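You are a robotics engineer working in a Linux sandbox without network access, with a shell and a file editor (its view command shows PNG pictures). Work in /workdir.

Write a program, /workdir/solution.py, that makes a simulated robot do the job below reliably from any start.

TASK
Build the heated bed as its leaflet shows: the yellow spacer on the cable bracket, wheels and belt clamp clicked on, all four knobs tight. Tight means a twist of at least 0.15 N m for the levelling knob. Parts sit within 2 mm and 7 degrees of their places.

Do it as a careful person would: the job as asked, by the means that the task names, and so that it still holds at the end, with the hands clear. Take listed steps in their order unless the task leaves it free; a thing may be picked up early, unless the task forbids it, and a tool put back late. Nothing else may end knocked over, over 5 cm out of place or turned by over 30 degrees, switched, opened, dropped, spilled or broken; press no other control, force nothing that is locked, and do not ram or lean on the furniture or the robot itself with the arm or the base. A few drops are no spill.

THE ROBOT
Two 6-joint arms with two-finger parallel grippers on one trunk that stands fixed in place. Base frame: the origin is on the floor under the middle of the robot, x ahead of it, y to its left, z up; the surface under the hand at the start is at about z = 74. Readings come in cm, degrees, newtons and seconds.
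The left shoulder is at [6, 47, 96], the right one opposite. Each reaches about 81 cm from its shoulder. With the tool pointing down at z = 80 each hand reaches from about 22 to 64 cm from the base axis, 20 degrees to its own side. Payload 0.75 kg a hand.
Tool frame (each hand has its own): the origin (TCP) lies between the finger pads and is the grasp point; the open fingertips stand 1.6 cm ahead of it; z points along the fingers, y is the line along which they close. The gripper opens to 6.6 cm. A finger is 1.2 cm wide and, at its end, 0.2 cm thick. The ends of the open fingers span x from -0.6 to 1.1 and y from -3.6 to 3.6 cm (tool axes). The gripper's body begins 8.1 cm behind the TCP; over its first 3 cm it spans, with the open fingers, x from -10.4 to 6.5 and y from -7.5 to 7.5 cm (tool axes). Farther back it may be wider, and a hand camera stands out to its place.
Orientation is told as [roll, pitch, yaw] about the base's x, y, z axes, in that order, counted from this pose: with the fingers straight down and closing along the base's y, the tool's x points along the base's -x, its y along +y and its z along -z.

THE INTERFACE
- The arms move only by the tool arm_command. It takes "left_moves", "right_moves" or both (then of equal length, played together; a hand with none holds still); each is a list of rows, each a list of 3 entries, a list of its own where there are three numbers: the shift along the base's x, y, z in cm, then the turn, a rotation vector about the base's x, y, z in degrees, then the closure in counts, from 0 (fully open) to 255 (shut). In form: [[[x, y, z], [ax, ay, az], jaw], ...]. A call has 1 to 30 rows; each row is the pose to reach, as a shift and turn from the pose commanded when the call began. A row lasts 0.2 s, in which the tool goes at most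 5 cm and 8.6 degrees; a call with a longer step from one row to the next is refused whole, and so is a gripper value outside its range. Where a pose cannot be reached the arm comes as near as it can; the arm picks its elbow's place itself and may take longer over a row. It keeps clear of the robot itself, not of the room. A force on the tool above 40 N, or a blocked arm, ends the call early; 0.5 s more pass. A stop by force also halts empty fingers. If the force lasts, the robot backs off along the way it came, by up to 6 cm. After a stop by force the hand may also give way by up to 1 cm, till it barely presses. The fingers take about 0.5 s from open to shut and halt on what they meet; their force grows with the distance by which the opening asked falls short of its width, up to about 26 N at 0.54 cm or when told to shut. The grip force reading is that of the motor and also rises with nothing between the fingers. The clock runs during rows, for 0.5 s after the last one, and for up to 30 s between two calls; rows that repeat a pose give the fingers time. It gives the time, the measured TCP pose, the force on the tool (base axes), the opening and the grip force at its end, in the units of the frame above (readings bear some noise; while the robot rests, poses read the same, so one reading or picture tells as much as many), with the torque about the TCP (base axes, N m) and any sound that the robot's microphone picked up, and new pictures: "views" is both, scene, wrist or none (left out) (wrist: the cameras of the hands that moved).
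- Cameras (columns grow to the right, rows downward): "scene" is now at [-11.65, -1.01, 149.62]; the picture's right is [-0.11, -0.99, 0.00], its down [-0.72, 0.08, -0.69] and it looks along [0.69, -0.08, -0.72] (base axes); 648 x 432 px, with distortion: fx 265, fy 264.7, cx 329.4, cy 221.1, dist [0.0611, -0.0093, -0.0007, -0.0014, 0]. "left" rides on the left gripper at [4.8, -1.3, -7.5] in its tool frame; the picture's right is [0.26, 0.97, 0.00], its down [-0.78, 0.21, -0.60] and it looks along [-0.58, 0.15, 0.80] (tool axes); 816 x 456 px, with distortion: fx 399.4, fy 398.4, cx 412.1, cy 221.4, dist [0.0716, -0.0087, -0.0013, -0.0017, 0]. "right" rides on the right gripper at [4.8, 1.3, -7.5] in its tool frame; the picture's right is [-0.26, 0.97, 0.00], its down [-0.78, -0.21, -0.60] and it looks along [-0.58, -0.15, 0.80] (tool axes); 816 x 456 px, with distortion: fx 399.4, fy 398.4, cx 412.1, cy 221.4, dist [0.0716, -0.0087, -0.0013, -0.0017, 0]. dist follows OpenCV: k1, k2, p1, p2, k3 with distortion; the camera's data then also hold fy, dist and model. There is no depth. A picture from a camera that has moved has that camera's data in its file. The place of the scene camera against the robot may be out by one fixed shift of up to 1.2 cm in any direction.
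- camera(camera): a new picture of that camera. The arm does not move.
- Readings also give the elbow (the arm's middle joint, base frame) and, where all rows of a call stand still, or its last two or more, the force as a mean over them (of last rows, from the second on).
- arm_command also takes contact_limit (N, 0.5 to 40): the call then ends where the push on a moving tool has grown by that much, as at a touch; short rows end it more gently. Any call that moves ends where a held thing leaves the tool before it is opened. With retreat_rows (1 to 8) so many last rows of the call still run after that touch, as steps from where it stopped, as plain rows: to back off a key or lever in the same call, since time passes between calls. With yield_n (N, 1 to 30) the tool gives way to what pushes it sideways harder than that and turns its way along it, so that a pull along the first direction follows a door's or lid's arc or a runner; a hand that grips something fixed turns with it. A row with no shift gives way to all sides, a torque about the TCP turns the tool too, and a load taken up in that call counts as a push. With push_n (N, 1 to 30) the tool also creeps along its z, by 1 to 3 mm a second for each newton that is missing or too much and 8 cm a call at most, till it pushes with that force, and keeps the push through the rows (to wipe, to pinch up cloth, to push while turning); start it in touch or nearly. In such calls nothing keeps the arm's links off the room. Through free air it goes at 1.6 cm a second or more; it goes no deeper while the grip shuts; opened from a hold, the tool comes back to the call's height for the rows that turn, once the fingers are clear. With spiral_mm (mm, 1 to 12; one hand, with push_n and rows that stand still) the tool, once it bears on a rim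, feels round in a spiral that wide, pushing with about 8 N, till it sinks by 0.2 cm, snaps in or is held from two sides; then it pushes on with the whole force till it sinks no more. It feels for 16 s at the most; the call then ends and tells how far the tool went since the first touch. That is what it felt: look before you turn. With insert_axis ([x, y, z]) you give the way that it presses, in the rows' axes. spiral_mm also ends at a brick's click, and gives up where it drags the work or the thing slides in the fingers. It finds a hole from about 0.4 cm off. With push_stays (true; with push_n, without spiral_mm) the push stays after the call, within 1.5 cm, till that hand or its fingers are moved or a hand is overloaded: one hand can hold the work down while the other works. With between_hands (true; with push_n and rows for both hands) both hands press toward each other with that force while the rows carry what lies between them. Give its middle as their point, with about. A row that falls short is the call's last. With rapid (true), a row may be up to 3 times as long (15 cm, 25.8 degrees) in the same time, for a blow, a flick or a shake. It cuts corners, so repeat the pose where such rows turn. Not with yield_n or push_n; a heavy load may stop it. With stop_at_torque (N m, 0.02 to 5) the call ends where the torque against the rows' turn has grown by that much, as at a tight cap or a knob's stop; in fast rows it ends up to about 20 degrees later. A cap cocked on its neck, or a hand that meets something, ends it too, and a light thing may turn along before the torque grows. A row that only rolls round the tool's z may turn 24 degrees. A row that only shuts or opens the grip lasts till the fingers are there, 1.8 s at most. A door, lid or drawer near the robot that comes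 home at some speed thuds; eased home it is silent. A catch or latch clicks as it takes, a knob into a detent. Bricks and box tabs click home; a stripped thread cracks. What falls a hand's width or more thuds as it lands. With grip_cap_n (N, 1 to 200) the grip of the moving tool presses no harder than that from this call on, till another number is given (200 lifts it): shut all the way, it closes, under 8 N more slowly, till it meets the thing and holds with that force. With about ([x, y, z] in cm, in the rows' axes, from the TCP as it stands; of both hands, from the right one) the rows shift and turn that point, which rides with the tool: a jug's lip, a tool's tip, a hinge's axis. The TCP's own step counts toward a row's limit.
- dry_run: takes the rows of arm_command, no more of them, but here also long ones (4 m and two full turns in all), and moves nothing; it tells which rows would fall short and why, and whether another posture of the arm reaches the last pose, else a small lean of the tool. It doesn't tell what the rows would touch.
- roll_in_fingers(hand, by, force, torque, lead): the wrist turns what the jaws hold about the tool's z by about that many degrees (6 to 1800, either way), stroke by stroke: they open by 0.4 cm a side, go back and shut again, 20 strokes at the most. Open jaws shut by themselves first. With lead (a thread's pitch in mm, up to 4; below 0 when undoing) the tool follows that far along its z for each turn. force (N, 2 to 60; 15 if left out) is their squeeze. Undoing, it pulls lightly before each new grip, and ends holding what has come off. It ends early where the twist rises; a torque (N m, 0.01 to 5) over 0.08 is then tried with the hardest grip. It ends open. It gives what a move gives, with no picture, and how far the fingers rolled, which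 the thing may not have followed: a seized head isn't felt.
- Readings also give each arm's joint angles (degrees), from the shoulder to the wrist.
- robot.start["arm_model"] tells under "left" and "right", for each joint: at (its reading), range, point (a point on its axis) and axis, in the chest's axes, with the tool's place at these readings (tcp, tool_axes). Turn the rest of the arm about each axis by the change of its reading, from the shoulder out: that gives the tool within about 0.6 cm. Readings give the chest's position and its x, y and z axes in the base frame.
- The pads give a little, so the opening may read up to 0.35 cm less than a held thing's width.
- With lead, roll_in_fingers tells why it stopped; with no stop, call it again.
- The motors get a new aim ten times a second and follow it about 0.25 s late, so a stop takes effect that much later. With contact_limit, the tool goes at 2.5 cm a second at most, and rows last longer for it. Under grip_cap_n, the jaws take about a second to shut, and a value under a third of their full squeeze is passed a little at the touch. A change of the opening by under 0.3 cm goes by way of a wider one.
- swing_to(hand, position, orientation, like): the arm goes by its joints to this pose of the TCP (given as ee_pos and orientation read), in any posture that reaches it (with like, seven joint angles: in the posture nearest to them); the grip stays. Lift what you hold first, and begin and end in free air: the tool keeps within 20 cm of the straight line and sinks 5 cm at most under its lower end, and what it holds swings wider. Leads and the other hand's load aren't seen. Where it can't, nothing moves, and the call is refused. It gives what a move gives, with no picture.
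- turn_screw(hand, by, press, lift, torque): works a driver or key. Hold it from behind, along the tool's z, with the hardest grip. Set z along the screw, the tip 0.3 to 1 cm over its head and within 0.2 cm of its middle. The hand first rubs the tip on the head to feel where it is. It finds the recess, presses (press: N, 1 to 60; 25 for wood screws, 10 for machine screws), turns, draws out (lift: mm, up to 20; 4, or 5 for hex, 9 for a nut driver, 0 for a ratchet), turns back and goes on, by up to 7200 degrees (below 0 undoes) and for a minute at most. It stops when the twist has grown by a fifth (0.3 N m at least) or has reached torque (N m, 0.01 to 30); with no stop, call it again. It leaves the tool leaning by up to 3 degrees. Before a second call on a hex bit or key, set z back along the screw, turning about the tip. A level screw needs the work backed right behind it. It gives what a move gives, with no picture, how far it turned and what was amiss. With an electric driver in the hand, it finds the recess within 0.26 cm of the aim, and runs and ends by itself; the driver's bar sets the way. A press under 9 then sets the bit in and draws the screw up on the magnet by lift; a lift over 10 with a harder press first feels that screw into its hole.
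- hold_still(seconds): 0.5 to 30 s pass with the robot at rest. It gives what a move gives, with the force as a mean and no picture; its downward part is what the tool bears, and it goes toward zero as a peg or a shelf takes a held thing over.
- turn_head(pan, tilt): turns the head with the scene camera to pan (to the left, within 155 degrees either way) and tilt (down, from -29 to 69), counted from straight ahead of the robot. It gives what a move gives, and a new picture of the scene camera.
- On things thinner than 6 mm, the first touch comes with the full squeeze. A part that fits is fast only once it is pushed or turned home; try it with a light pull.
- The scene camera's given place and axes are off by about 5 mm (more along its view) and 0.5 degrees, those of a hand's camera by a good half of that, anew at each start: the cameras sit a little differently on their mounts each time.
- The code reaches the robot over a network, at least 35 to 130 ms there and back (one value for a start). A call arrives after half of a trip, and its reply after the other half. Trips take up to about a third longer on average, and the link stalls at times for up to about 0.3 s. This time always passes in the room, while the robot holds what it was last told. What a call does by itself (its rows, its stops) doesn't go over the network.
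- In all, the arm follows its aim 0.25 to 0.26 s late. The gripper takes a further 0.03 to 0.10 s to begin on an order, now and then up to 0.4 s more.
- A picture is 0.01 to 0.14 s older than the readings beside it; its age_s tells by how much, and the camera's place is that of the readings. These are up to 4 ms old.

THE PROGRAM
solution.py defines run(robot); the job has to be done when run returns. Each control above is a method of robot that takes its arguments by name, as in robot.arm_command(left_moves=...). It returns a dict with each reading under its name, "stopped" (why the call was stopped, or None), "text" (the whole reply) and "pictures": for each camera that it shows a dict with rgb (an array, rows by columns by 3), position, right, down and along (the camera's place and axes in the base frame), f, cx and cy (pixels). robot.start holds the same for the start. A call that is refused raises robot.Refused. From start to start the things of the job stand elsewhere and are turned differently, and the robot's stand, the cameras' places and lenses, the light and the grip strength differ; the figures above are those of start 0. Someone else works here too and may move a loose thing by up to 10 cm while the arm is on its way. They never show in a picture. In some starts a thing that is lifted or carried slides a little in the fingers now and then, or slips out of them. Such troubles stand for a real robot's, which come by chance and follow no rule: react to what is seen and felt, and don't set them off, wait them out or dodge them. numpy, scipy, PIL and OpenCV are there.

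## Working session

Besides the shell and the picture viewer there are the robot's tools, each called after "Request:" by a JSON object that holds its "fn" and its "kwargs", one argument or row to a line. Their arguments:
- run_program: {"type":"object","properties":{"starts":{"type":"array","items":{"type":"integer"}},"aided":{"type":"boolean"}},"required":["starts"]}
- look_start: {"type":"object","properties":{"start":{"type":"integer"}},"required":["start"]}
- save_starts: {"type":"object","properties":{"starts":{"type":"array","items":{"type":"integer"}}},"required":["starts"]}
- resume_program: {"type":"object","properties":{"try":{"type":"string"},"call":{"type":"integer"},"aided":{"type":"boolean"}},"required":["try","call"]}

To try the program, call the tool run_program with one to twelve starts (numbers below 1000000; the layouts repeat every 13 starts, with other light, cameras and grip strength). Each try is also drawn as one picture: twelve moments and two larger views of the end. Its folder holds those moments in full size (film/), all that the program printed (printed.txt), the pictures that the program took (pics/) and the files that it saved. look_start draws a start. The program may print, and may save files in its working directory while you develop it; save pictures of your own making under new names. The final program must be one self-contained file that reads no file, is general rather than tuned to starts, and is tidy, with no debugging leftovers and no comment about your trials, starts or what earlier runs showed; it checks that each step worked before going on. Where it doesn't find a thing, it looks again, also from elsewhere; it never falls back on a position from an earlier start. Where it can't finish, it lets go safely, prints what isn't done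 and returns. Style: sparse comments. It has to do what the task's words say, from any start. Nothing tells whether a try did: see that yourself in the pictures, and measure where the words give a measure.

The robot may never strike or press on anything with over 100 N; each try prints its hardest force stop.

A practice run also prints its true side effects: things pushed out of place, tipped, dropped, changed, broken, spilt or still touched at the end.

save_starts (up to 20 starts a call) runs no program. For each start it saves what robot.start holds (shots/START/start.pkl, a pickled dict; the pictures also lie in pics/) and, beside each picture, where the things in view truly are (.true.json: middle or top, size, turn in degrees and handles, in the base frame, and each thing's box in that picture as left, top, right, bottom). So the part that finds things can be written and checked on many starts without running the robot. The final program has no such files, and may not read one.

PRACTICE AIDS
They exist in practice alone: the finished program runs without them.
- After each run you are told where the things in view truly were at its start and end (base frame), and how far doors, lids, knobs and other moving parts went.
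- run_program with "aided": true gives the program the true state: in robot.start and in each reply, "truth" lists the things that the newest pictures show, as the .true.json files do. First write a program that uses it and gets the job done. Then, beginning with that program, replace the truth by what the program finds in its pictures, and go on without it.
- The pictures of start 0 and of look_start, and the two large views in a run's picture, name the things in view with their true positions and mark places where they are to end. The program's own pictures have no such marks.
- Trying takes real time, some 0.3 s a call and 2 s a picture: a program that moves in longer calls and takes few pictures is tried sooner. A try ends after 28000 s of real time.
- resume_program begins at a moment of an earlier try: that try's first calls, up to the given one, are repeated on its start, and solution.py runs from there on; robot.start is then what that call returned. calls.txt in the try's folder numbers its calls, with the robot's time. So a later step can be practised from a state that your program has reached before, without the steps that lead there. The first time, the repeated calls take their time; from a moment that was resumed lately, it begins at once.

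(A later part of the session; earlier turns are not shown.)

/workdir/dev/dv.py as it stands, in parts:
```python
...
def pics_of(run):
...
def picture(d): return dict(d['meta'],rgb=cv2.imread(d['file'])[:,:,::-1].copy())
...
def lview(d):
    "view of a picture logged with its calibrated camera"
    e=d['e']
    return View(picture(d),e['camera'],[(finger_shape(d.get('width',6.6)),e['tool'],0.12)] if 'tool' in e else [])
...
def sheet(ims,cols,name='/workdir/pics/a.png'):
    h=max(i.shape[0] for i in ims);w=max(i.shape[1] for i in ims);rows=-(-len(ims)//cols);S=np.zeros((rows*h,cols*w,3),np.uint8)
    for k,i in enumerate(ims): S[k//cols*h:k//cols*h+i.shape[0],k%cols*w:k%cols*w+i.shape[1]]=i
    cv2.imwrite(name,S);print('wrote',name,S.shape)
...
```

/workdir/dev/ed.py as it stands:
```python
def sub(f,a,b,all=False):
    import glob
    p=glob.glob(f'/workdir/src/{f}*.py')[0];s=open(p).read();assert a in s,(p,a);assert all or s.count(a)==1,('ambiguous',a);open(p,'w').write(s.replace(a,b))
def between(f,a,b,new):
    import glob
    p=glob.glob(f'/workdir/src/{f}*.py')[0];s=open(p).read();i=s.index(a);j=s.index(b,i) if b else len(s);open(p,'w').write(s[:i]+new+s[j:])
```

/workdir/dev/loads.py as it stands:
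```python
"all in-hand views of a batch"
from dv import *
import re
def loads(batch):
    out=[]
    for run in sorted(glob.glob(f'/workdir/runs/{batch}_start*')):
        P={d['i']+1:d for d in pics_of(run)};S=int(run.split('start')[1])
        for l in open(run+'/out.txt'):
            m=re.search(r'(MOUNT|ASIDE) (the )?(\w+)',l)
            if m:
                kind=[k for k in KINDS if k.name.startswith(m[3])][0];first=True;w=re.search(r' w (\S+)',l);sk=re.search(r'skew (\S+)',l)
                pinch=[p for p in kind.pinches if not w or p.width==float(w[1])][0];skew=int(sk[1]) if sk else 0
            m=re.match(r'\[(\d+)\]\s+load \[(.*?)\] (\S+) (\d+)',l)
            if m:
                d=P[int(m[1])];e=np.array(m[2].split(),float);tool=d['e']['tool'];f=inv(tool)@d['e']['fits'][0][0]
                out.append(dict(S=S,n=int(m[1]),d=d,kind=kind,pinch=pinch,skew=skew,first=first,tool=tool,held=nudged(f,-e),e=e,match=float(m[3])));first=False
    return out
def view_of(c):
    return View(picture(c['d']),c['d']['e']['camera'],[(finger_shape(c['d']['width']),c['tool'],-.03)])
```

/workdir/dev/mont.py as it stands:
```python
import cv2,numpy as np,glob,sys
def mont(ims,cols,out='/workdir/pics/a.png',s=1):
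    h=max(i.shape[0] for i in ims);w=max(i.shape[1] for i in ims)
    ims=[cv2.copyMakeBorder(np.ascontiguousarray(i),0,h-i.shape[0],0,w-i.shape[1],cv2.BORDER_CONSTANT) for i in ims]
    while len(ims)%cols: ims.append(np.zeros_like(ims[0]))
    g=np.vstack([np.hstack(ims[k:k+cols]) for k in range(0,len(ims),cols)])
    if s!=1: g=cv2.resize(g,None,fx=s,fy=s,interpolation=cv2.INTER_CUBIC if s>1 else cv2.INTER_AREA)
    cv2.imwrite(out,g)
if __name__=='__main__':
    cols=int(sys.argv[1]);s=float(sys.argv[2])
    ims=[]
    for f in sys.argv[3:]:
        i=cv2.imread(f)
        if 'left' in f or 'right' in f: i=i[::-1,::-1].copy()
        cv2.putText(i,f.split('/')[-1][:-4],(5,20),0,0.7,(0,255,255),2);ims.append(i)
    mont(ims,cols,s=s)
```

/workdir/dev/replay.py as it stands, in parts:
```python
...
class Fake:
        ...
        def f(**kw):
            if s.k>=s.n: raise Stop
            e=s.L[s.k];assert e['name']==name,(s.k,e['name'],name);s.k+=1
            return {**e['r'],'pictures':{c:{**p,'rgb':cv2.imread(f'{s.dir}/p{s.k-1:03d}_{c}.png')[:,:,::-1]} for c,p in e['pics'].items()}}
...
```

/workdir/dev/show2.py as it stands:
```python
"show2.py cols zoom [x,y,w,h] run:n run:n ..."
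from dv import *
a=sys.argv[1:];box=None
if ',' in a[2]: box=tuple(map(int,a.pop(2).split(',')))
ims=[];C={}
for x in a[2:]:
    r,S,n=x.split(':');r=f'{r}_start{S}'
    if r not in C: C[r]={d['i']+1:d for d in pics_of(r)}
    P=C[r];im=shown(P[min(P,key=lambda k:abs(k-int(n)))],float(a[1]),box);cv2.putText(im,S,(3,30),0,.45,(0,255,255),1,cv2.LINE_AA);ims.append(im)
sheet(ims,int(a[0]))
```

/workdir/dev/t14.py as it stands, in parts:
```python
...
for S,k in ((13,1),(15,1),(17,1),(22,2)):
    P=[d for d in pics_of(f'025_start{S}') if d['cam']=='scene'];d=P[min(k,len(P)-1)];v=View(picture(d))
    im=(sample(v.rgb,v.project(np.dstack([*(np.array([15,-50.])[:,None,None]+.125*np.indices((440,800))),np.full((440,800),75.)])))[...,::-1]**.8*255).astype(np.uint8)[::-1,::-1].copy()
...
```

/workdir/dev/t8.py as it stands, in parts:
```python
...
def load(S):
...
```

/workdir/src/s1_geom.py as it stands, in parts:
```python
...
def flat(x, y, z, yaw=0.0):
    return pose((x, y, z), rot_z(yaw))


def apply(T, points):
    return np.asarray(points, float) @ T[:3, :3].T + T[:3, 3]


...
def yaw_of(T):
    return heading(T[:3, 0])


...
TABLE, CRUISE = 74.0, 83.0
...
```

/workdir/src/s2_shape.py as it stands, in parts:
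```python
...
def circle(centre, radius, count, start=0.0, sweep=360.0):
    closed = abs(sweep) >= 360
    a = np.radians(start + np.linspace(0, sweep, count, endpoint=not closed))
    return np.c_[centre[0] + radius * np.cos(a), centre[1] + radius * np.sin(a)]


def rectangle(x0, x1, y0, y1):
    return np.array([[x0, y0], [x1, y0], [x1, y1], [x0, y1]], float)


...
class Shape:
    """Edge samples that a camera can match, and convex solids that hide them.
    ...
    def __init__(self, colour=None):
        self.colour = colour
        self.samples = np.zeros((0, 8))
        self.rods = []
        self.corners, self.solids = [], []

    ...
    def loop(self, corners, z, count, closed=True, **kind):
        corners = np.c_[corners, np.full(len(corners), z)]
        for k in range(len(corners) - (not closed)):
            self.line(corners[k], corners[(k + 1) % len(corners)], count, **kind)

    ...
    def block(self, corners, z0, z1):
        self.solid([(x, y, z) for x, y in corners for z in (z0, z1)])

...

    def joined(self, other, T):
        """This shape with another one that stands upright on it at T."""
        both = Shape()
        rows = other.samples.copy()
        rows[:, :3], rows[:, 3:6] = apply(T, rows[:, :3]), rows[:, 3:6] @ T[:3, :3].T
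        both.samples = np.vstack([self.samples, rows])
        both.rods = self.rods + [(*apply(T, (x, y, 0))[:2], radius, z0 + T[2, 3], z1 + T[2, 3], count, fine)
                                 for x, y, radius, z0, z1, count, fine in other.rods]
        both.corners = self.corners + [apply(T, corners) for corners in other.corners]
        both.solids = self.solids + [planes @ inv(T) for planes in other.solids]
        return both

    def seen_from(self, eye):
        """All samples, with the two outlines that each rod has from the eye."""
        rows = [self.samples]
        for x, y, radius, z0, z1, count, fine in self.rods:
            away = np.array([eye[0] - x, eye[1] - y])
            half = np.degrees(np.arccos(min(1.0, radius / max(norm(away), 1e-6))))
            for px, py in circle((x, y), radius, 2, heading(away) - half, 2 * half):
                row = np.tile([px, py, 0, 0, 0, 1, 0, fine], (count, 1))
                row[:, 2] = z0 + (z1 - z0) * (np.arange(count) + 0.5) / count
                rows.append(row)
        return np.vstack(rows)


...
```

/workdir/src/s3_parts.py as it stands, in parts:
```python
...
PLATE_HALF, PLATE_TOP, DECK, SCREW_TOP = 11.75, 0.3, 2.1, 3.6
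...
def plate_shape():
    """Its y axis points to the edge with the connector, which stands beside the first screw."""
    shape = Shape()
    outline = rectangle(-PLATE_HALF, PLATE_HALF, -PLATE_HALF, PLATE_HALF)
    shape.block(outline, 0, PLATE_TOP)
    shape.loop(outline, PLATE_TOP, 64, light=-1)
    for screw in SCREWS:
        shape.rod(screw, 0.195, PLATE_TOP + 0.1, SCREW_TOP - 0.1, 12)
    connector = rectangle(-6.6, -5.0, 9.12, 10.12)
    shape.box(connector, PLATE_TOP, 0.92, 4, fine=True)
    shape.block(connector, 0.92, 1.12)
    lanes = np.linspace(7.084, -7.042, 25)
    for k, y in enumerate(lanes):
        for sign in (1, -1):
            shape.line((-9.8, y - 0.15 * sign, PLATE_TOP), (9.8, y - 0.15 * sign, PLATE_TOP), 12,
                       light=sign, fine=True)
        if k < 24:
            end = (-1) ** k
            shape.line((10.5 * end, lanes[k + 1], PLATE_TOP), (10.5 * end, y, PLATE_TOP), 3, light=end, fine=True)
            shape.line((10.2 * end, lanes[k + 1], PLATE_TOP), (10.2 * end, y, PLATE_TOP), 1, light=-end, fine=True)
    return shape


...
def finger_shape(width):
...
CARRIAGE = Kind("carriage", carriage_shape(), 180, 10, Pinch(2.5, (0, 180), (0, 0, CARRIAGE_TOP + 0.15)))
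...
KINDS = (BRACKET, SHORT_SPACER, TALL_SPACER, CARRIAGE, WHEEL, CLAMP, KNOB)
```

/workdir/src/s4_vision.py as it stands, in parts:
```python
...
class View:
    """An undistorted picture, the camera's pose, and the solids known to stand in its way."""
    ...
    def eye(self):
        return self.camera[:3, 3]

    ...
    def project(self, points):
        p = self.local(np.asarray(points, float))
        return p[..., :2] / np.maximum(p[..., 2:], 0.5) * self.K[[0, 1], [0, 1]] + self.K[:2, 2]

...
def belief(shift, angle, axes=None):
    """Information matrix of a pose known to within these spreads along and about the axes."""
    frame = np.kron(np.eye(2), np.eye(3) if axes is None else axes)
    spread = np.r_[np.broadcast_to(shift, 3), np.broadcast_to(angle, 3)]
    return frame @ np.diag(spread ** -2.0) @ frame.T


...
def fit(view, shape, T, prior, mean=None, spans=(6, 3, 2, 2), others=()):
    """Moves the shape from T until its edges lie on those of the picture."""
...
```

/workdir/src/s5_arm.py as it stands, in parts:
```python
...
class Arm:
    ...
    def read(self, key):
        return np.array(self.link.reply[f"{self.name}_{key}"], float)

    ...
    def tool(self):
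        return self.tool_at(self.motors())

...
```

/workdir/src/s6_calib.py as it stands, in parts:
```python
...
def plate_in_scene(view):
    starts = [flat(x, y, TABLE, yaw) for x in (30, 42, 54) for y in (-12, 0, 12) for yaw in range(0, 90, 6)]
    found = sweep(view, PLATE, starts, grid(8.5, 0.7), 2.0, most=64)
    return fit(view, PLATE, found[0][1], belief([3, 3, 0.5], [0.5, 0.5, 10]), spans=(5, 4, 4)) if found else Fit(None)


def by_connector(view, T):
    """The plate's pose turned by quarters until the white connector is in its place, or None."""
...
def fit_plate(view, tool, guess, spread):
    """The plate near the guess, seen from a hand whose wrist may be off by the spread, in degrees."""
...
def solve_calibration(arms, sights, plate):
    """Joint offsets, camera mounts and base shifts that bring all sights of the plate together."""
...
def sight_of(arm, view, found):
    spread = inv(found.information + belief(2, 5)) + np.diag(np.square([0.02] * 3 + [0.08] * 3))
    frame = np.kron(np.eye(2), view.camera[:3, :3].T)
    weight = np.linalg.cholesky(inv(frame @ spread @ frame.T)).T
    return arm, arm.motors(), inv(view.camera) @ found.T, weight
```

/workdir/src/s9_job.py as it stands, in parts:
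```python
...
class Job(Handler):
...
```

View /workdir/pics/a.png

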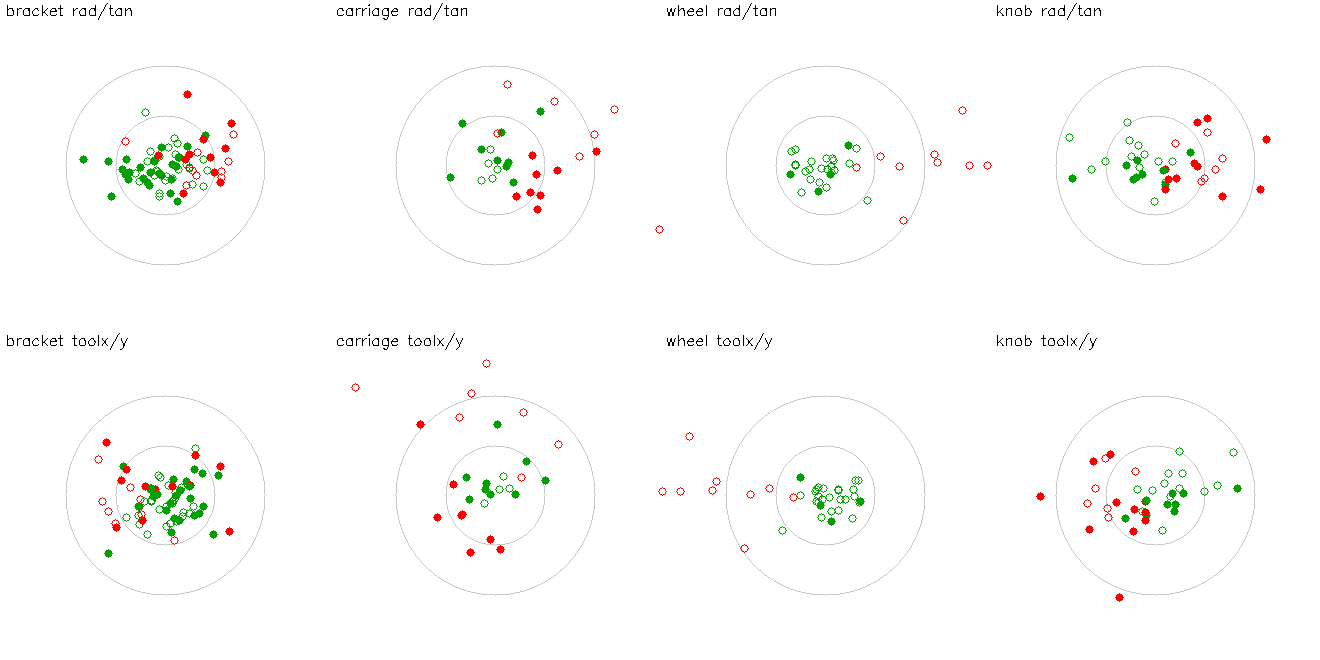

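```bash
cd /workdir/dev; cat > t16.py <<'E'
from loads import *
C=loads('025')
for kind in KINDS:
    R=[c for c in C if c['kind'] is kind and c['first'] and not c['skew']];E=np.array([c['e'] for c in R]);print(kind.name,len(R),'median',np.median(E,0).round(2),'mad',(1.48*np.median(abs(E-np.median(E,0)),0)).round(2))
    print('    ',' '.join(f"{c['S']}{c['d']['cam'][0]}:{c['e'][2]:.2f}" for c in R))
E
python3 t16.py
```

```text
bracket 17 median [-0.06  0.   -0.01 -0.35  0.14 -0.15] mad [0.09 0.04 0.04 0.43 0.61 0.31]
     13l:-0.01 14l:-0.01 14l:-0.07 15l:-0.05 16l:0.41 18l:0.17 18r:0.06 18r:-0.04 19l:-0.04 20l:-0.03 20l:-0.04 21l:0.23 21l:0.12 22l:-0.02 22l:-0.04 23l:0.06 25l:-0.01
yellow spacer 18 median [-0.04  0.   -0.12  0.02 -0.98  0.  ] mad [0.04 0.06 0.07 1.04 0.47 0.02]
     13l:-0.07 14r:0.22 14l:-0.10 15r:-0.19 15l:-0.07 16r:-0.09 18r:-0.27 19r:-0.31 19l:-0.09 20r:-0.04 20l:-0.13 21r:-0.14 21l:-0.13 22r:-0.14 22l:-0.17 23r:-0.06 25r:-0.06 25l:-0.21
orange spacer 38 median [-0.04  0.   -0.13  0.41 -0.84  0.  ] mad [0.07 0.04 0.07 0.46 0.4  0.  ]
     13r:0.03 13r:0.20 13l:-0.17 14r:-0.03 14r:0.10 14r:0.12 14r:-0.03 15r:-0.08 15r:-0.00 15r:-0.08 16r:-0.01 18r:-0.15 18l:-0.17 18r:-0.38 18r:-0.16 18l:-0.14 19r:-0.30 19r:-0.38 19r:-0.24 20r:-0.17 20r:-0.03 20r:-0.15 20r:-0.16 21r:-0.04 21r:-0.10 21r:-0.14 22r:-0.19 22r:-0.06 22r:-0.03 23r:-0.15 23l:-0.10 23r:-0.10 23r:-0.06 23l:-0.13 25r:-0.17 25r:-0.17 25r:-0.18 25l:-0.13
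carriage 10 median [ 0.03  0.02  0.    0.38 -0.11  0.03] mad [0.04 0.03 0.02 0.2  0.15 0.36]
     14l:0.03 16l:-0.01 18l:0.00 19l:0.02 20l:0.03 20l:-0.01 21l:0.02 22l:-0.02 23l:-0.00 25l:-0.00
wheel 36 median [-0.03  0.02 -0.02  0.07 -0.28  0.  ] mad [0.06 0.04 0.08 0.21 0.5  0.01]
     14l:0.04 14r:0.06 14r:0.07 14r:0.13 18r:-0.13 18r:-0.13 18r:-0.14 18l:0.19 18l:0.08 19r:0.02 19r:-0.18 19r:-0.13 19r:-0.27 19r:-0.27 20r:-0.06 20r:-0.02 20r:-0.08 20r:0.02 20r:-0.06 21r:-0.02 21r:-0.02 21r:-0.03 21r:-0.00 21l:0.16 21l:0.08 23r:0.00 23r:0.03 23r:-0.00 23r:-0.02 25r:-0.05 25l:-0.00 25l:-0.02 25r:-0.12 25r:-0.07 25r:-0.02 25r:-0.09
belt clamp 9 median [-0.01  0.    0.02  0.27  0.63  0.2 ] mad [0.06 0.04 0.06 1.38 1.54 1.2 ]
     14r:0.08 18r:0.01 19l:0.03 20r:-0.02 21r:0.09 21l:-0.02 23r:0.10 23r:0.02 25r:-0.04
knob 36 median [-0.03  0.02 -0.07 -0.2  -0.5  -0.05] mad [0.04 0.04 0.04 0.85 0.58 0.16]
     14r:0.02 14l:-0.04 14r:-0.05 14r:-0.00 14r:-0.12 14l:-0.05 18r:-0.12 18r:-0.15 19l:-0.10 19r:-0.24 19l:-0.09 19r:-0.16 19r:-0.25 19l:-0.06 20r:-0.09 20l:-0.02 20r:-0.14 20r:-0.12 20r:-0.12 21r:-0.07 21r:-0.06 21r:-0.09 23r:0.40 23l:-0.04 23r:0.15 23r:-0.01 23l:-0.05 23r:-0.01 23r:-0.06 25r:-0.04 25r:-0.07 25l:-0.07 25r:-0.09 25r:0.05 25r:-0.09 25l:-0.08
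```

```bash
cd /workdir/dev; cat > t17.py <<'E'
from loads import *
ims=[]
for S in (14,18,19,20,21,25):
  P=pics_of(f'025_start{S}');txt=open(f'/workdir/runs/025_start{S}/out.txt').read()
  ns=[int(x) for x in re.findall(r'\[(\d+)\]   track (?:wheel|orange|bracket|carriage)',txt)]
  for cam in ('left','right'):
    d=[d for d in P if d['i']+1 in ns and d['cam']==cam][0];v=lview(d);tool=d['e']['tool'];w=d['width']
    im=(255*v.rgb[:,:,::-1]**.7).astype(np.uint8);row=[]
    for s in (1,-1):
        pts=apply(tool,[(x,s*w/2,z) for x,z in ((-.08-.38,.6),(-.08,1.6),(.82,1.6),(.82+.23,.6))]);px=v.project(pts);c=np.rint(px[1:3].mean(0)).astype(int)
        cr=cv2.resize(im[c[1]-35:c[1]+35,c[0]-25:c[0]+25],None,fx=4,fy=4,interpolation=cv2.INTER_CUBIC)
        for p in px: cv2.circle(cr,tuple(((p-c+[25,35]+.5)*4).astype(int)),2,(0,255,0),-1)
        row.append(cr[::-1,::-1])
    r=np.hstack(row).copy();cv2.putText(r,f"{S}{cam[0]} {d['e']['calibration'][6:9].round(2)}",(3,14),0,.45,(0,255,255),1);ims.append(r)
sheet(ims,4)
E
python3 t17.py
```

```text
wrote /workdir/pics/a.png (840, 1600, 3)
```

View /workdir/pics/a.png

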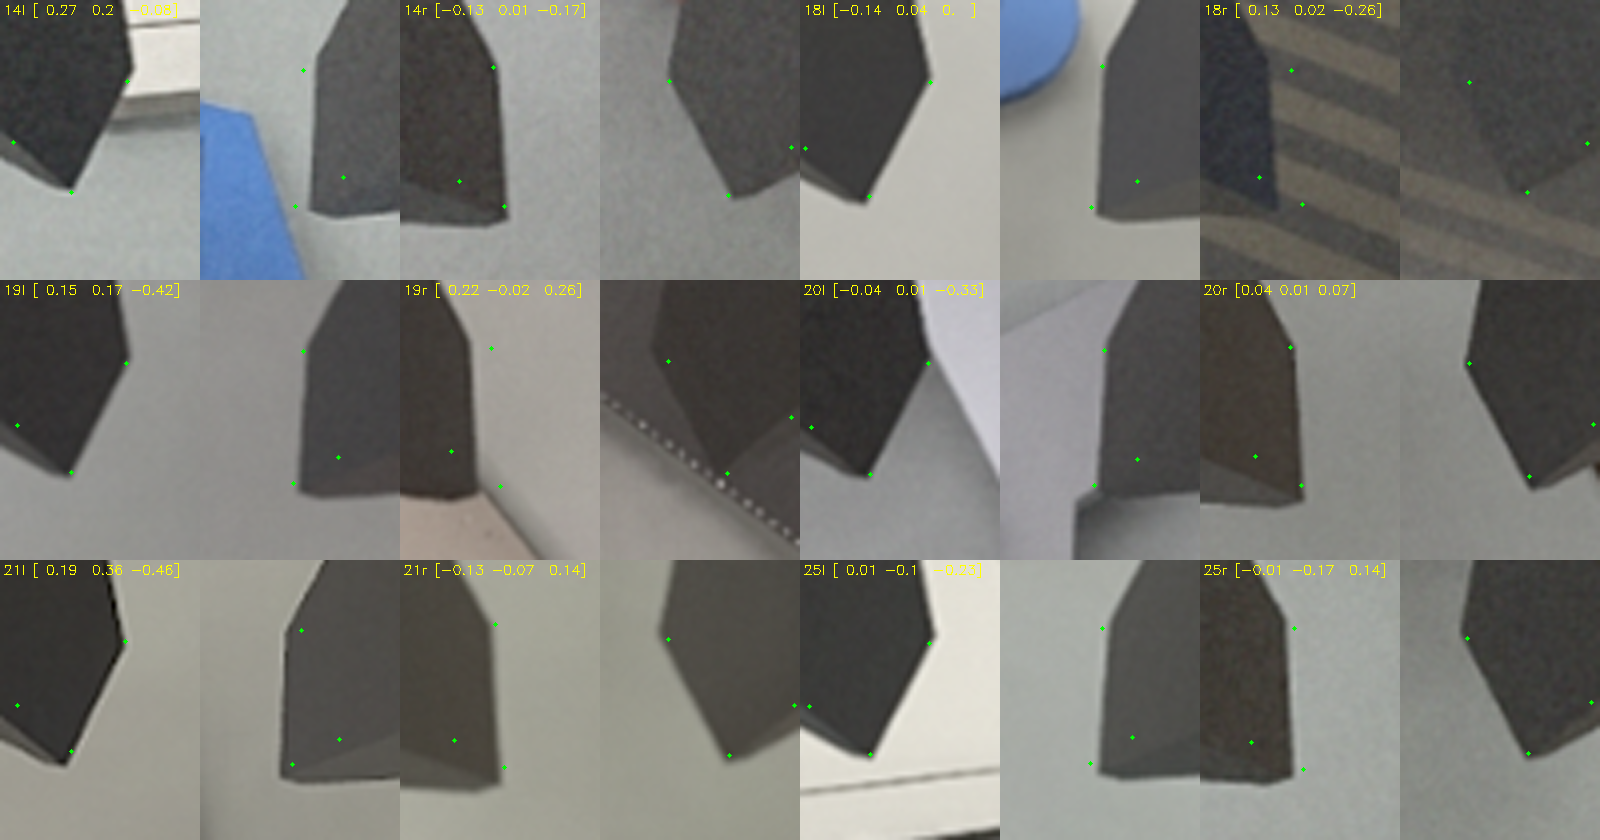

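```bash
cd /workdir; grep -h "calibration" runs/025_start*/out.txt | cut -c1-190; grep -h "calib " runs/025_start{18,19}/out.txt | awk '{printf "%s %s/%s %s %s; ", substr($3,1,1),$4,$5,$6,$7} NR%14==0{print ""}'
```

```text
[18]  calibration 7 [ 0.01  0.18 -0.26 -0.57 -1.57 -3.72 -0.07  0.18  0.43  0.21  0.06  0.04 -0.    0.    0.06] [1.2 2.  1.4 1.7 2.2 1.7 1.6]
[34]  calibration 7 [-1.16 -0.26  0.57  2.32 -0.97  3.81  0.29  0.36  0.01  0.23 -0.08  0.03  0.04 -0.06  0.04] [1.2 2.  1.4 1.7 2.2 1.7 1.6 2.1 1.9 1.1 1.7 2.3 3.1 1.9]
[18]  calibration 7 [ 0.02  0.34 -0.44 -3.87 -0.02  1.62  0.27  0.2  -0.08 -0.29 -0.23 -0.05  0.    0.   -0.01] [1.3 1.4 1.  1.9 1.8 1.6 1.2]
[34]  calibration 7 [ 0.49  0.22 -0.05 -0.99 -1.44 -1.05 -0.13  0.01 -0.17  0.14 -0.1  -0.02  0.01  0.15  0.03] [1.3 1.4 1.1 1.9 1.8 1.6 1.1 1.7 1.6 1.4 1.6 0.8 1.6 1.9]
[18]  calibration 7 [ 0.   -0.02  0.09  1.49 -0.95 -3.57  0.14 -0.28  0.33 -0.27 -0.44  0.07  0.    0.    0.18] [1.4 1.  1.7 1.3 2.4 1.6 2.1]
[34]  calibration 7 [ 1.07  0.32 -0.43 -2.93  0.04 -3.67  0.05 -0.36  0.31  0.21 -0.12 -0.02 -0.03 -0.08 -0.06] [1.4 1.  1.6 1.3 2.4 1.6 2.1 0.7 0.5 1.1 1.3 1.3 2.2 1.4]
[18]  calibration 7 [-0.   -0.08  0.59  1.63  1.56  3.54 -0.23  0.21  0.19  0.02 -0.67 -0.06 -0.   -0.    0.05] [2.  2.8 3.6 2.4 1.9 3.9 2.2]
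[34]  calibration 7 [ 1.41  0.08  0.03 -1.84 -3.14 -0.6  -0.49  0.03  0.24 -0.11  0.   -0.02 -0.07  0.18  0.06] [1.9 2.7 3.8 2.4 1.9 3.9 2.2 1.2 2.7 0.8 1.9 1.9 1.6 1.7]
[18]  calibration 7 [ 0.02 -0.24  0.18  0.89 -0.63  1.03  0.15 -0.13 -0.19  0.05 -0.07 -0.01  0.    0.    0.08] [1.  1.8 1.2 3.7 3.4 2.  2. ]
[34]  calibration 7 [-0.64 -0.31  0.13  3.58 -0.12 -0.88  0.19  0.18  0.11 -0.11 -0.03 -0.03  0.03 -0.48  0.09] [1.  1.7 1.2 3.7 3.5 1.9 2.2 1.4 1.3 1.1 2.3 2.3 2.8 2.4]
[18]  calibration 7 [-0.01  0.05  0.32 -0.04  3.32  1.09 -0.14  0.03  0.   -0.15  0.1  -0.02 -0.   -0.    0.05] [1.6 1.3 0.9 1.5 1.2 1.9 1.6]
[34]  calibration 7 [ 1.58 -0.21 -0.13 -0.68 -0.21  2.91  0.13  0.02 -0.26 -0.2  -0.09  0.04 -0.04 -0.31 -0.11] [1.6 1.2 1.  1.6 1.2 1.9 1.5 2.8 2.4 1.3 2.  2.8 2.9 1.2]
[18]  calibration 7 [ 0.01  0.11 -0.13 -0.21 -0.31 -1.16  0.14  0.16 -0.42  0.38 -0.44  0.    0.    0.    0.06] [1.  1.5 0.8 2.3 2.6 1.8 1.7]
[34]  calibration 7 [ 0.31  0.11 -0.7   1.24 -0.16  2.26  0.22 -0.02  0.26  0.46 -0.13  0.04  0.   -0.35  0.  ] [1.  1.5 0.7 2.3 2.7 1.8 1.8 2.  2.6 1.4 2.3 2.7 3.1 3. ]
[18]  calibration 7 [ 0.   -0.07 -0.23  5.36 -0.71 -2.33 -0.04  0.01 -0.32  0.09 -0.37  0.04 -0.   -0.    0.13] [1.5 0.7 2.  1.8 1.8 1.8 1.3]
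[34]  calibration 7 [-0.18 -0.17  0.27  1.12 -2.21  2.1   0.04  0.01  0.07 -0.16 -0.3   0.03 -0.03 -0.26  0.14] [1.4 0.7 2.  1.8 1.9 1.8 1.2 1.2 1.2 1.1 1.2 2.3 1.4 2.3]
[18]  calibration 7 [ 0.   -0.26  0.78  2.21  1.12 -0.36  0.19  0.36 -0.46 -0.15 -0.35 -0.02  0.   -0.    0.15] [1.6 1.9 1.1 2.2 1.1 2.2 2.5]
[34]  calibration 7 [-0.18 -0.1   0.01  0.5   1.46 -0.21 -0.13 -0.07  0.14  0.   -0.48 -0.   -0.02 -0.04 -0.06] [1.6 1.9 1.1 2.2 1.1 2.2 2.5 2.  0.8 0.7 1.4 2.  2.9 2.7]
[18]  calibration 7 [ 0.    0.07 -0.26  0.34 -0.86 -5.57 -0.11 -0.1  -0.11 -0.25  0.04  0.07  0.    0.    0.02] [0.8 1.1 1.2 1.8 1.7 0.7 1.4]
[34]  calibration 7 [-1.47 -0.01  0.01  3.4  -0.06 -2.4   0.02 -0.28 -0.29 -0.3  -0.28 -0.02  0.03 -0.07  0.08] [0.8 1.1 1.2 1.8 1.7 0.7 1.4 1.1 1.5 1.2 1.7 1.4 2.3 2.2]
[18]  calibration 7 [-0.01 -0.54  0.55  2.02  0.15  3.13 -0.14 -0.11 -0.24  0.17 -0.33 -0.03  0.    0.   -0.02] [1.4 1.3 0.4 1.9 1.5 1.4 0.9]
[34]  calibration 7 [ 0.21 -0.09  0.05 -0.13 -0.12 -1.84  0.32  0.11 -0.49 -0.12  0.08 -0.03 -0.02 -0.09 -0.05] [1.4 1.3 0.3 1.9 1.6 1.4 0.9 1.3 2.3 1.7 1.2 1.9 1.8 1.4]
[18]  calibration 7 [ 0.01 -0.17  0.4  -0.56 -0.1   4.16  0.01 -0.11 -0.23  0.23 -0.08 -0.05  0.    0.    0.05] [1.2 0.9 1.  1.3 1.9 1.4 1.1]
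[34]  calibration 7 [-0.73 -0.04 -0.27  4.52 -1.42 -3.67 -0.01 -0.17  0.14 -0.23 -0.41 -0.04  0.01 -0.28 -0.01] [1.2 0.9 1.  1.3 2.  1.4 1.2 0.8 1.2 1.9 1.1 2.3 1.6 2.4]
l 0/0 0.83 790; l 0/-18 0.78 668; l 0/20 0.88 612; l -75/0 0.71 722; l -150/15 0.71 659; l 75/0 0.66 817; l 150/15 0.61 632; r 0/0 0.65 771; r 0/-18 0.68 655; r 0/20 0.68 648; r -75/0 0.79 799; r -150/15 0.68 645; r 75/0 0.63 687; r 150/15 0.73 694; 
l 0/0 0.8 797; l 0/-18 0.77 672; l 0/20 0.81 648; l -75/0 0.63 733; l -150/15 0.58 657; l 75/0 0.69 697; l 150/15 0.47 731; r 0/0 0.66 810; r 0/-18 0.67 703; r 0/20 0.73 686; r -75/0 0.81 737; r -150/15 0.65 758; r 75/0 0.52 749; r 150/15 0.61 676; 
```

```bash
cd /workdir; sed -n '/MOUNT the bracket/,/TROUBLE/p' runs/025_start18/out.txt | head -24 | grep -v " land " | cut -c1-130; cd dev; cat > t18.py <<'E'
"bed z as seen, per start and arm"
import glob,re,numpy as np,pickle,sys
for run in sorted(glob.glob(f'/workdir/runs/{sys.argv[1]}_start*')):
    L=pickle.load(open(run+'/log.pkl','rb'));Z={'left':[],'right':[]}
    for l in open(run+'/out.txt'):
        m=re.match(r'\[(\d+)\]\s+bed \[(.*?)\] (\S+) (\d+)',l)
        if m: Z[L[int(m[1])-1]['kw']['camera']].append((float(m[2].split()[2]),float(m[3]),int(m[4])))
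    print(run[-2:],*[f"{a[0]} z {np.percentile(np.array(z)[:,0],[0,50,100]).round(2)} match {np.percentile(np.array(z)[:,1],[0,10]).round(2)} n {min(x[2] for x in z)}" for a,z in Z.items() if z])
E
python3 t18.py 025
```

```text
[78] MOUNT the bracket right lean 0 [37.62 -3.36 75.  ] 11 t 166.1
[81]   track bracket [ 0.24  0.09  0.05  0.12  0.07 -0.09] 0.64 94
[84]   gripped 2.11 tips [ 0.02  0.1  -0.01]
[87]   load [-0.08  0.13  0.06 -0.7  -0.73  0.06] 0.79 71
[87]   bed [ 0.01 -0.19  0.43 -0.53  0.02 -0.32] 0.67 259
[91]   load [ 0.03 -0.07 -0.08  1.23 -0.13  0.69] 0.87 71
[91]   bed [ 0.02 -0.06  0.36 -0.47 -0.39  0.19] 0.65 254
[94]   peck 1 [ 0.05  0.06  2.9   0.84 -0.14 -0.37] [-0.9 -1.7  4.8] IN
[95]   lowered [ 0.01  0.16  0.67  0.83 -0.04 -0.34] [-2.9 -3.4  2.5]
[96]   lowered [ 0.04  0.19 -0.2   0.93 -0.01 -0.33] [1.6 0.9 1.9]
[100]   bed [-0.07 -0.05  0.4  -0.62 -0.32 -0.21] 0.56 569
[100]  SEAT the bracket [ 0.02  0.4  -0.45  0.17 -0.38  0.34] 0.87 89 t 214.2
[100] TROUBLE the bracket does not sit in its place t 214.2
[122] MOUNT the bracket right lean -5 [45.65 -8.12 75.  ] 17 t 266.7
[125]   track bracket [ 0.12  0.13  0.06  0.01 -0.75 -0.16] 0.69 76
13 l z [-0.08 -0.01  0.05] match [0.71 0.72] n 71 r z [-0.06  0.    0.05] match [0.48 0.48] n 174
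14 l z [-0.06  0.    0.13] match [0.55 0.58] n 52 r z [-0.03  0.04  0.13] match [0.55 0.64] n 55
15 l z [-0.05  0.    0.01] match [0.64 0.65] n 78 r z [-0.03  0.    0.04] match [0.49 0.61] n 143
16 l z [0.08 0.12 0.17] match [0.72 0.73] n 253 r z [-0.02  0.04  0.08] match [0.44 0.48] n 285
17 l z [-0.04 -0.02  0.03] match [0.66 0.67] n 215
18 l z [-0.05  0.02  0.06] match [0.66 0.71] n 62 r z [-0.12  0.04  0.43] match [0.55 0.62] n 153
19 l z [-0.12 -0.01  0.1 ] match [0.54 0.57] n 72 r z [-0.12 -0.01  0.15] match [0.53 0.62] n 64
20 l z [-0.04  0.02  0.05] match [0.54 0.55] n 79 r z [-0.1   0.03  0.09] match [0.52 0.59] n 73
21 l z [-0.06  0.01  0.03] match [0.6  0.68] n 79 r z [-0.05  0.03  0.1 ] match [0.55 0.59] n 115
22 l z [-0.04 -0.01  0.01] match [0.67 0.73] n 72 r z [-0.03  0.02  0.05] match [0.48 0.48] n 110
23 l z [-0.09  0.01  0.14] match [0.48 0.5 ] n 68 r z [-0.06  0.    0.07] match [0.54 0.63] n 103
25 l z [-0.17  0.01  0.06] match [0.52 0.55] n 62 r z [-0.13  0.    0.07] match [0.51 0.6 ] n 55
```

```bash
cd /workdir/dev; python3 show2.py 2 1 025:18:87 025:18:100
```

```text
wrote /workdir/pics/a.png (456, 1632, 3)
```

View /workdir/pics/a.png

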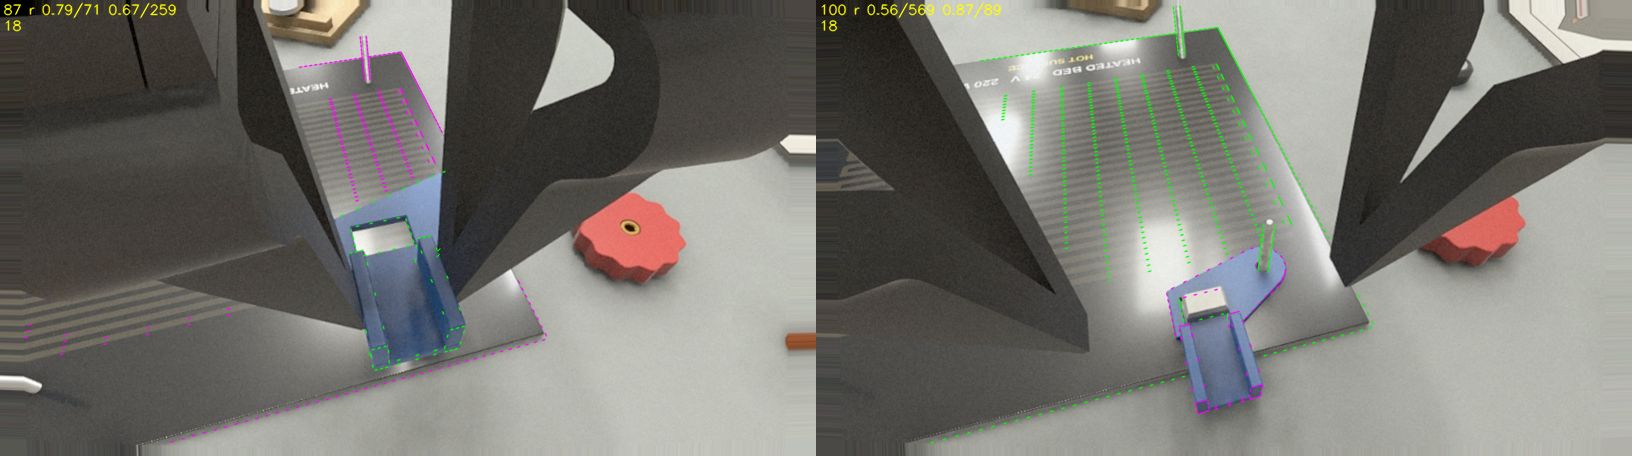

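```bash
cd /workdir/dev; cp -r ../src old/src_0430; cat > t19.py <<'E'
"re-solves the calibration from logged pictures"
from dv import *
from replay import Fake
import multiprocessing as mp
def recal(run):
    job=Job(Fake(run,0));P=pics_of(run);scene=View(picture(P[0]));T=by_connector(scene,plate_in_scene(scene).T);T=flat(*T[:2,3],TABLE,yaw_of(T));sights=[];ms=[]
    for d in [d for d in P if d['cam']!='scene'][:14]:
        arm=job.arms[d['side']>0];job.link.reply=d['r'];count=sum(s[0] is arm for s in sights)
        v=View(picture(d),arm.tool@arm.mount,[(finger_shape(6.6),arm.tool,.5)]);f=fit_plate(v,arm.tool,T,(9,4,3,2)[min(count,3)]);ms.append(f.match)
        if f.match>=.42: sights.append(sight_of(arm,v,f));T,err=solve_calibration(job.arms,sights,T)
    return job,T,err,ms,sights,P
def line(run):
    job,T,err,ms,_,_=recal(run)
    return f"{run[-2:]} match {np.mean(ms):.3f} min {min(ms):.2f} err {np.mean(err):.2f} max {err.max():.1f} "+' '.join(f'{a.calibration[[1,2,6,7,8,13,14]].round(2)}' for a in job.arms)
if __name__=='__main__':
    runs=[r.split('/')[-1] for r in sorted(glob.glob(f'/workdir/runs/{sys.argv[1]}_start*'))]
    with mp.Pool(2) as p: print('\n'.join(p.map(line,runs)))
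E
export OMP_NUM_THREADS=1 OPENBLAS_NUM_THREADS=1; python3 t19.py 025
python3 - <<'E'
from ed import *
sub('s2',"""        self.rods = []
""","""        self.rods, self.rim = [], np.zeros((0, 8))
""")
sub('s2',"""    def joined(self, other, T):""","""    def slab(self, corners, top, count):
        \"\"\"A dark slab, of whose sides only the outline shows: the top edge, or the foot where the side is seen.\"\"\"
        edges = Shape()
        edges.loop(corners, top, count, light=-1)
        self.block(corners, 0, top)
        self.rim = edges.samples

    def joined(self, other, T):""")
sub('s2',"""        both.samples = np.vstack([self.samples, rows])
""","""        both.samples, both.rim = np.vstack([self.samples, rows]), self.rim
""")
sub('s2',"""        rows = [self.samples]
""","""        rim = self.rim.copy()
        rim[:, 2] *= np.cross(rim[:, 3:6], eye - rim[:, :3])[:, 2] > 0
        rows = [rim, self.samples]
""")
sub('s2','''"""All samples, with the two outlines that each rod has from the eye."""''','''"""All samples, with the outlines that the slab and the rods have from the eye."""''')
sub('s3',"""    outline = rectangle(-PLATE_HALF, PLATE_HALF, -PLATE_HALF, PLATE_HALF)
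    shape.block(outline, 0, PLATE_TOP)
    shape.loop(outline, PLATE_TOP, 64, light=-1)
""","""    shape.slab(rectangle(-PLATE_HALF, PLATE_HALF, -PLATE_HALF, PLATE_HALF), PLATE_TOP, 64)
""")
E
echo; time python3 t19.py 025
```

```text
13 match 0.647 min 0.47 err 1.86 max 3.1 [ 0.18 -0.25 -0.06  0.18  0.43  0.06  0.06] [-0.26  0.57  0.29  0.36  0.01 -0.06  0.04]
14 match 0.735 min 0.59 err 1.52 max 1.9 [ 0.34 -0.44  0.27  0.2  -0.08 -0.17 -0.01] [ 0.19 -0.08 -0.13  0.   -0.16  0.17 -0.01]
15 match 0.665 min 0.52 err 1.44 max 2.3 [-0.02  0.09  0.14 -0.27  0.33  0.08  0.18] [ 0.32 -0.43  0.05 -0.36  0.31 -0.08 -0.06]
16 match 0.639 min 0.46 err 2.19 max 3.9 [-0.08  0.59 -0.23  0.2   0.19 -0.18  0.05] [ 0.08  0.03 -0.49  0.03  0.24  0.18  0.06]
17 match 0.659 min 0.48 err 2.06 max 3.7 [-0.25  0.19  0.16 -0.11 -0.19  0.48  0.08] [-0.31  0.13  0.19  0.18  0.11 -0.48  0.09]
18 match 0.717 min 0.61 err 1.82 max 2.9 [ 0.04  0.33 -0.14  0.04  0.    0.31  0.05] [-0.21 -0.13  0.13  0.02 -0.26 -0.31 -0.11]
19 match 0.673 min 0.47 err 2.06 max 3.1 [ 0.1  -0.13  0.15  0.17 -0.42  0.35  0.05] [ 0.11 -0.7   0.22 -0.02  0.26 -0.35  0.  ]
20 match 0.697 min 0.48 err 1.54 max 2.3 [-0.08 -0.23 -0.04  0.01 -0.33  0.26  0.11] [-0.17  0.27  0.04  0.01  0.07 -0.26  0.14]
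21 match 0.699 min 0.50 err 1.79 max 2.9 [-0.26  0.78  0.19  0.36 -0.46  0.04  0.15] [-0.1   0.01 -0.13 -0.07  0.14 -0.04 -0.06]
22 match 0.753 min 0.59 err 1.43 max 2.3 [ 0.07 -0.26 -0.11 -0.1  -0.11  0.07  0.02] [-0.    0.01  0.02 -0.28 -0.29 -0.07  0.08]
23 match 0.716 min 0.50 err 1.45 max 2.3 [-0.54  0.55 -0.14 -0.11 -0.24  0.09 -0.02] [-0.09  0.05  0.32  0.11 -0.49 -0.09 -0.05]
25 match 0.685 min 0.50 err 1.46 max 2.4 [-0.17  0.4   0.01 -0.1  -0.23  0.28  0.05] [-0.04 -0.27 -0.01 -0.17  0.14 -0.28 -0.01]

13 match 0.647 min 0.47 err 1.87 max 3.2 [ 0.18 -0.25 -0.06  0.18  0.43  0.05  0.06] [-0.25  0.58  0.29  0.36 -0.   -0.05  0.05]
14 match 0.734 min 0.60 err 1.51 max 2.0 [ 0.34 -0.45  0.27  0.2  -0.08 -0.15 -0.02] [ 0.22 -0.04 -0.14  0.01 -0.17  0.15  0.04]
15 match 0.663 min 0.52 err 1.43 max 2.5 [ 0.02  0.11  0.13 -0.28  0.32  0.09  0.23] [ 0.33 -0.43  0.05 -0.36  0.3  -0.09 -0.05]
16 match 0.641 min 0.47 err 2.20 max 3.9 [-0.08  0.59 -0.23  0.2   0.19 -0.16  0.05] [ 0.12 -0.   -0.48  0.04  0.22  0.16  0.06]
17 match 0.659 min 0.48 err 2.06 max 3.8 [-0.25  0.19  0.16 -0.11 -0.19  0.48  0.08] [-0.3   0.11  0.19  0.19  0.1  -0.48  0.08]
18 match 0.716 min 0.61 err 1.76 max 2.8 [ 0.07  0.39 -0.15  0.04  0.    0.3   0.1 ] [-0.22 -0.09  0.13  0.03 -0.26 -0.3  -0.11]
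19 match 0.673 min 0.47 err 2.09 max 3.2 [ 0.11 -0.12  0.14  0.17 -0.42  0.36  0.07] [ 0.12 -0.72  0.23 -0.02  0.25 -0.36 -0.01]
20 match 0.698 min 0.48 err 1.54 max 2.4 [-0.05 -0.29 -0.03  0.01 -0.35  0.27  0.1 ] [-0.15  0.29  0.04  0.01  0.07 -0.27  0.18]
21 match 0.698 min 0.49 err 1.79 max 2.9 [-0.25  0.79  0.19  0.36 -0.46  0.05  0.16] [-0.09  0.01 -0.13 -0.07  0.13 -0.05 -0.06]
22 match 0.754 min 0.59 err 1.43 max 2.3 [ 0.07 -0.26 -0.1  -0.1  -0.11  0.07  0.02] [-0.01  0.01  0.02 -0.28 -0.29 -0.07  0.08]
23 match 0.716 min 0.50 err 1.47 max 2.3 [-0.56  0.58 -0.14 -0.11 -0.22  0.1  -0.01] [-0.09  0.05  0.32  0.11 -0.49 -0.1  -0.05]
25 match 0.686 min 0.50 err 1.49 max 2.4 [-0.16  0.41  0.01 -0.1  -0.23  0.28  0.05] [-0.03 -0.29 -0.01 -0.17  0.13 -0.28 -0.01]
real	1m19.402s
user	2m29.869s
sys	0m1.078s
```

```bash
cd /workdir/dev; cat > t20.py <<'E'
from loads import *
import collections
R=collections.defaultdict(list)
for run in sorted(glob.glob('/workdir/runs/025_start*')):
    P={d['i']+1:d for d in pics_of(run)};S=int(run.split('start')[1]);last=None
    for l in open(run+'/out.txt'):
        m=re.match(r'\[(\d+)\]\s+track (.*?) \[(.*?)\] (\S+)',l)
        if m: last=m
        m=re.match(r'\[(\d+)\]\s+load \[(.*?)\] (\S+)',l)
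        if m and last and float(m[3])>.5:
            kind=[k for k in KINDS if k.name==last[2]][0];d=P[int(last[1])];v=lview(d);T=d['e']['fits'][-1][0];z0=T[2,3]-float(last[3].split()[2]);last=None
            if kind is CARRIAGE: continue
            f=fit(v,kind.shape,T,belief([.3,.3,.2],[.5,.5,2]),None,(2,1.5,1.5))
            R[kind.name].append((f.T[2,3]-z0,-float(m[2].split()[2]),f.match,S))
for k,r in R.items():
    r=np.array(r);e=r[:,0]-r[:,1];print(k,len(r),'seen',r[:,0].mean().round(2),r[:,0].std().round(2),'hand',r[:,1].mean().round(2),r[:,1].std().round(2),'diff',np.median(e).round(2),(1.48*np.median(abs(e-np.median(e)))).round(2),'sharp match',np.percentile(r[:,2],[0,10,50]).round(2),'| 18/19:',' '.join(f'{a:.2f}/{b:.2f}' for a,b,_,S in r if S in (18,19)))
E
python3 t20.py
```

```text
bracket 17 seen -0.01 0.1 hand -0.04 0.12 diff 0.02 0.03 sharp match [0.63 0.71 0.77] | 18/19: -0.15/-0.17 0.05/-0.06 0.10/0.04 0.05/0.04
orange spacer 38 seen 0.11 0.1 hand 0.11 0.12 diff 0.01 0.07 sharp match [0.83 0.88 0.9 ] | 18/19: 0.09/0.15 0.25/0.17 0.25/0.38 0.17/0.16 0.19/0.14 0.25/0.30 0.27/0.38 0.29/0.24
yellow spacer 18 seen 0.14 0.1 hand 0.11 0.11 diff 0.02 0.11 sharp match [0.8  0.86 0.9 ] | 18/19: 0.37/0.27 0.28/0.31 0.21/0.09
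wheel 36 seen 0.04 0.09 hand 0.03 0.1 diff 0.01 0.03 sharp match [0.59 0.65 0.72] | 18/19: 0.14/0.13 0.12/0.13 0.19/0.14 -0.10/-0.19 -0.05/-0.08 -0.03/-0.02 0.15/0.18 0.16/0.13 0.28/0.27 0.28/0.27
belt clamp 9 seen -0.07 0.05 hand -0.03 0.05 diff -0.05 0.03 sharp match [0.61 0.62 0.63] | 18/19: -0.01/-0.01 -0.05/-0.03
knob 36 seen 0.15 0.05 hand 0.06 0.11 diff 0.07 0.03 sharp match [0.76 0.79 0.82] | 18/19: 0.17/0.12 0.19/0.15 0.14/0.10 0.26/0.24 0.15/0.09 0.22/0.16 0.24/0.25 0.18/0.06
```

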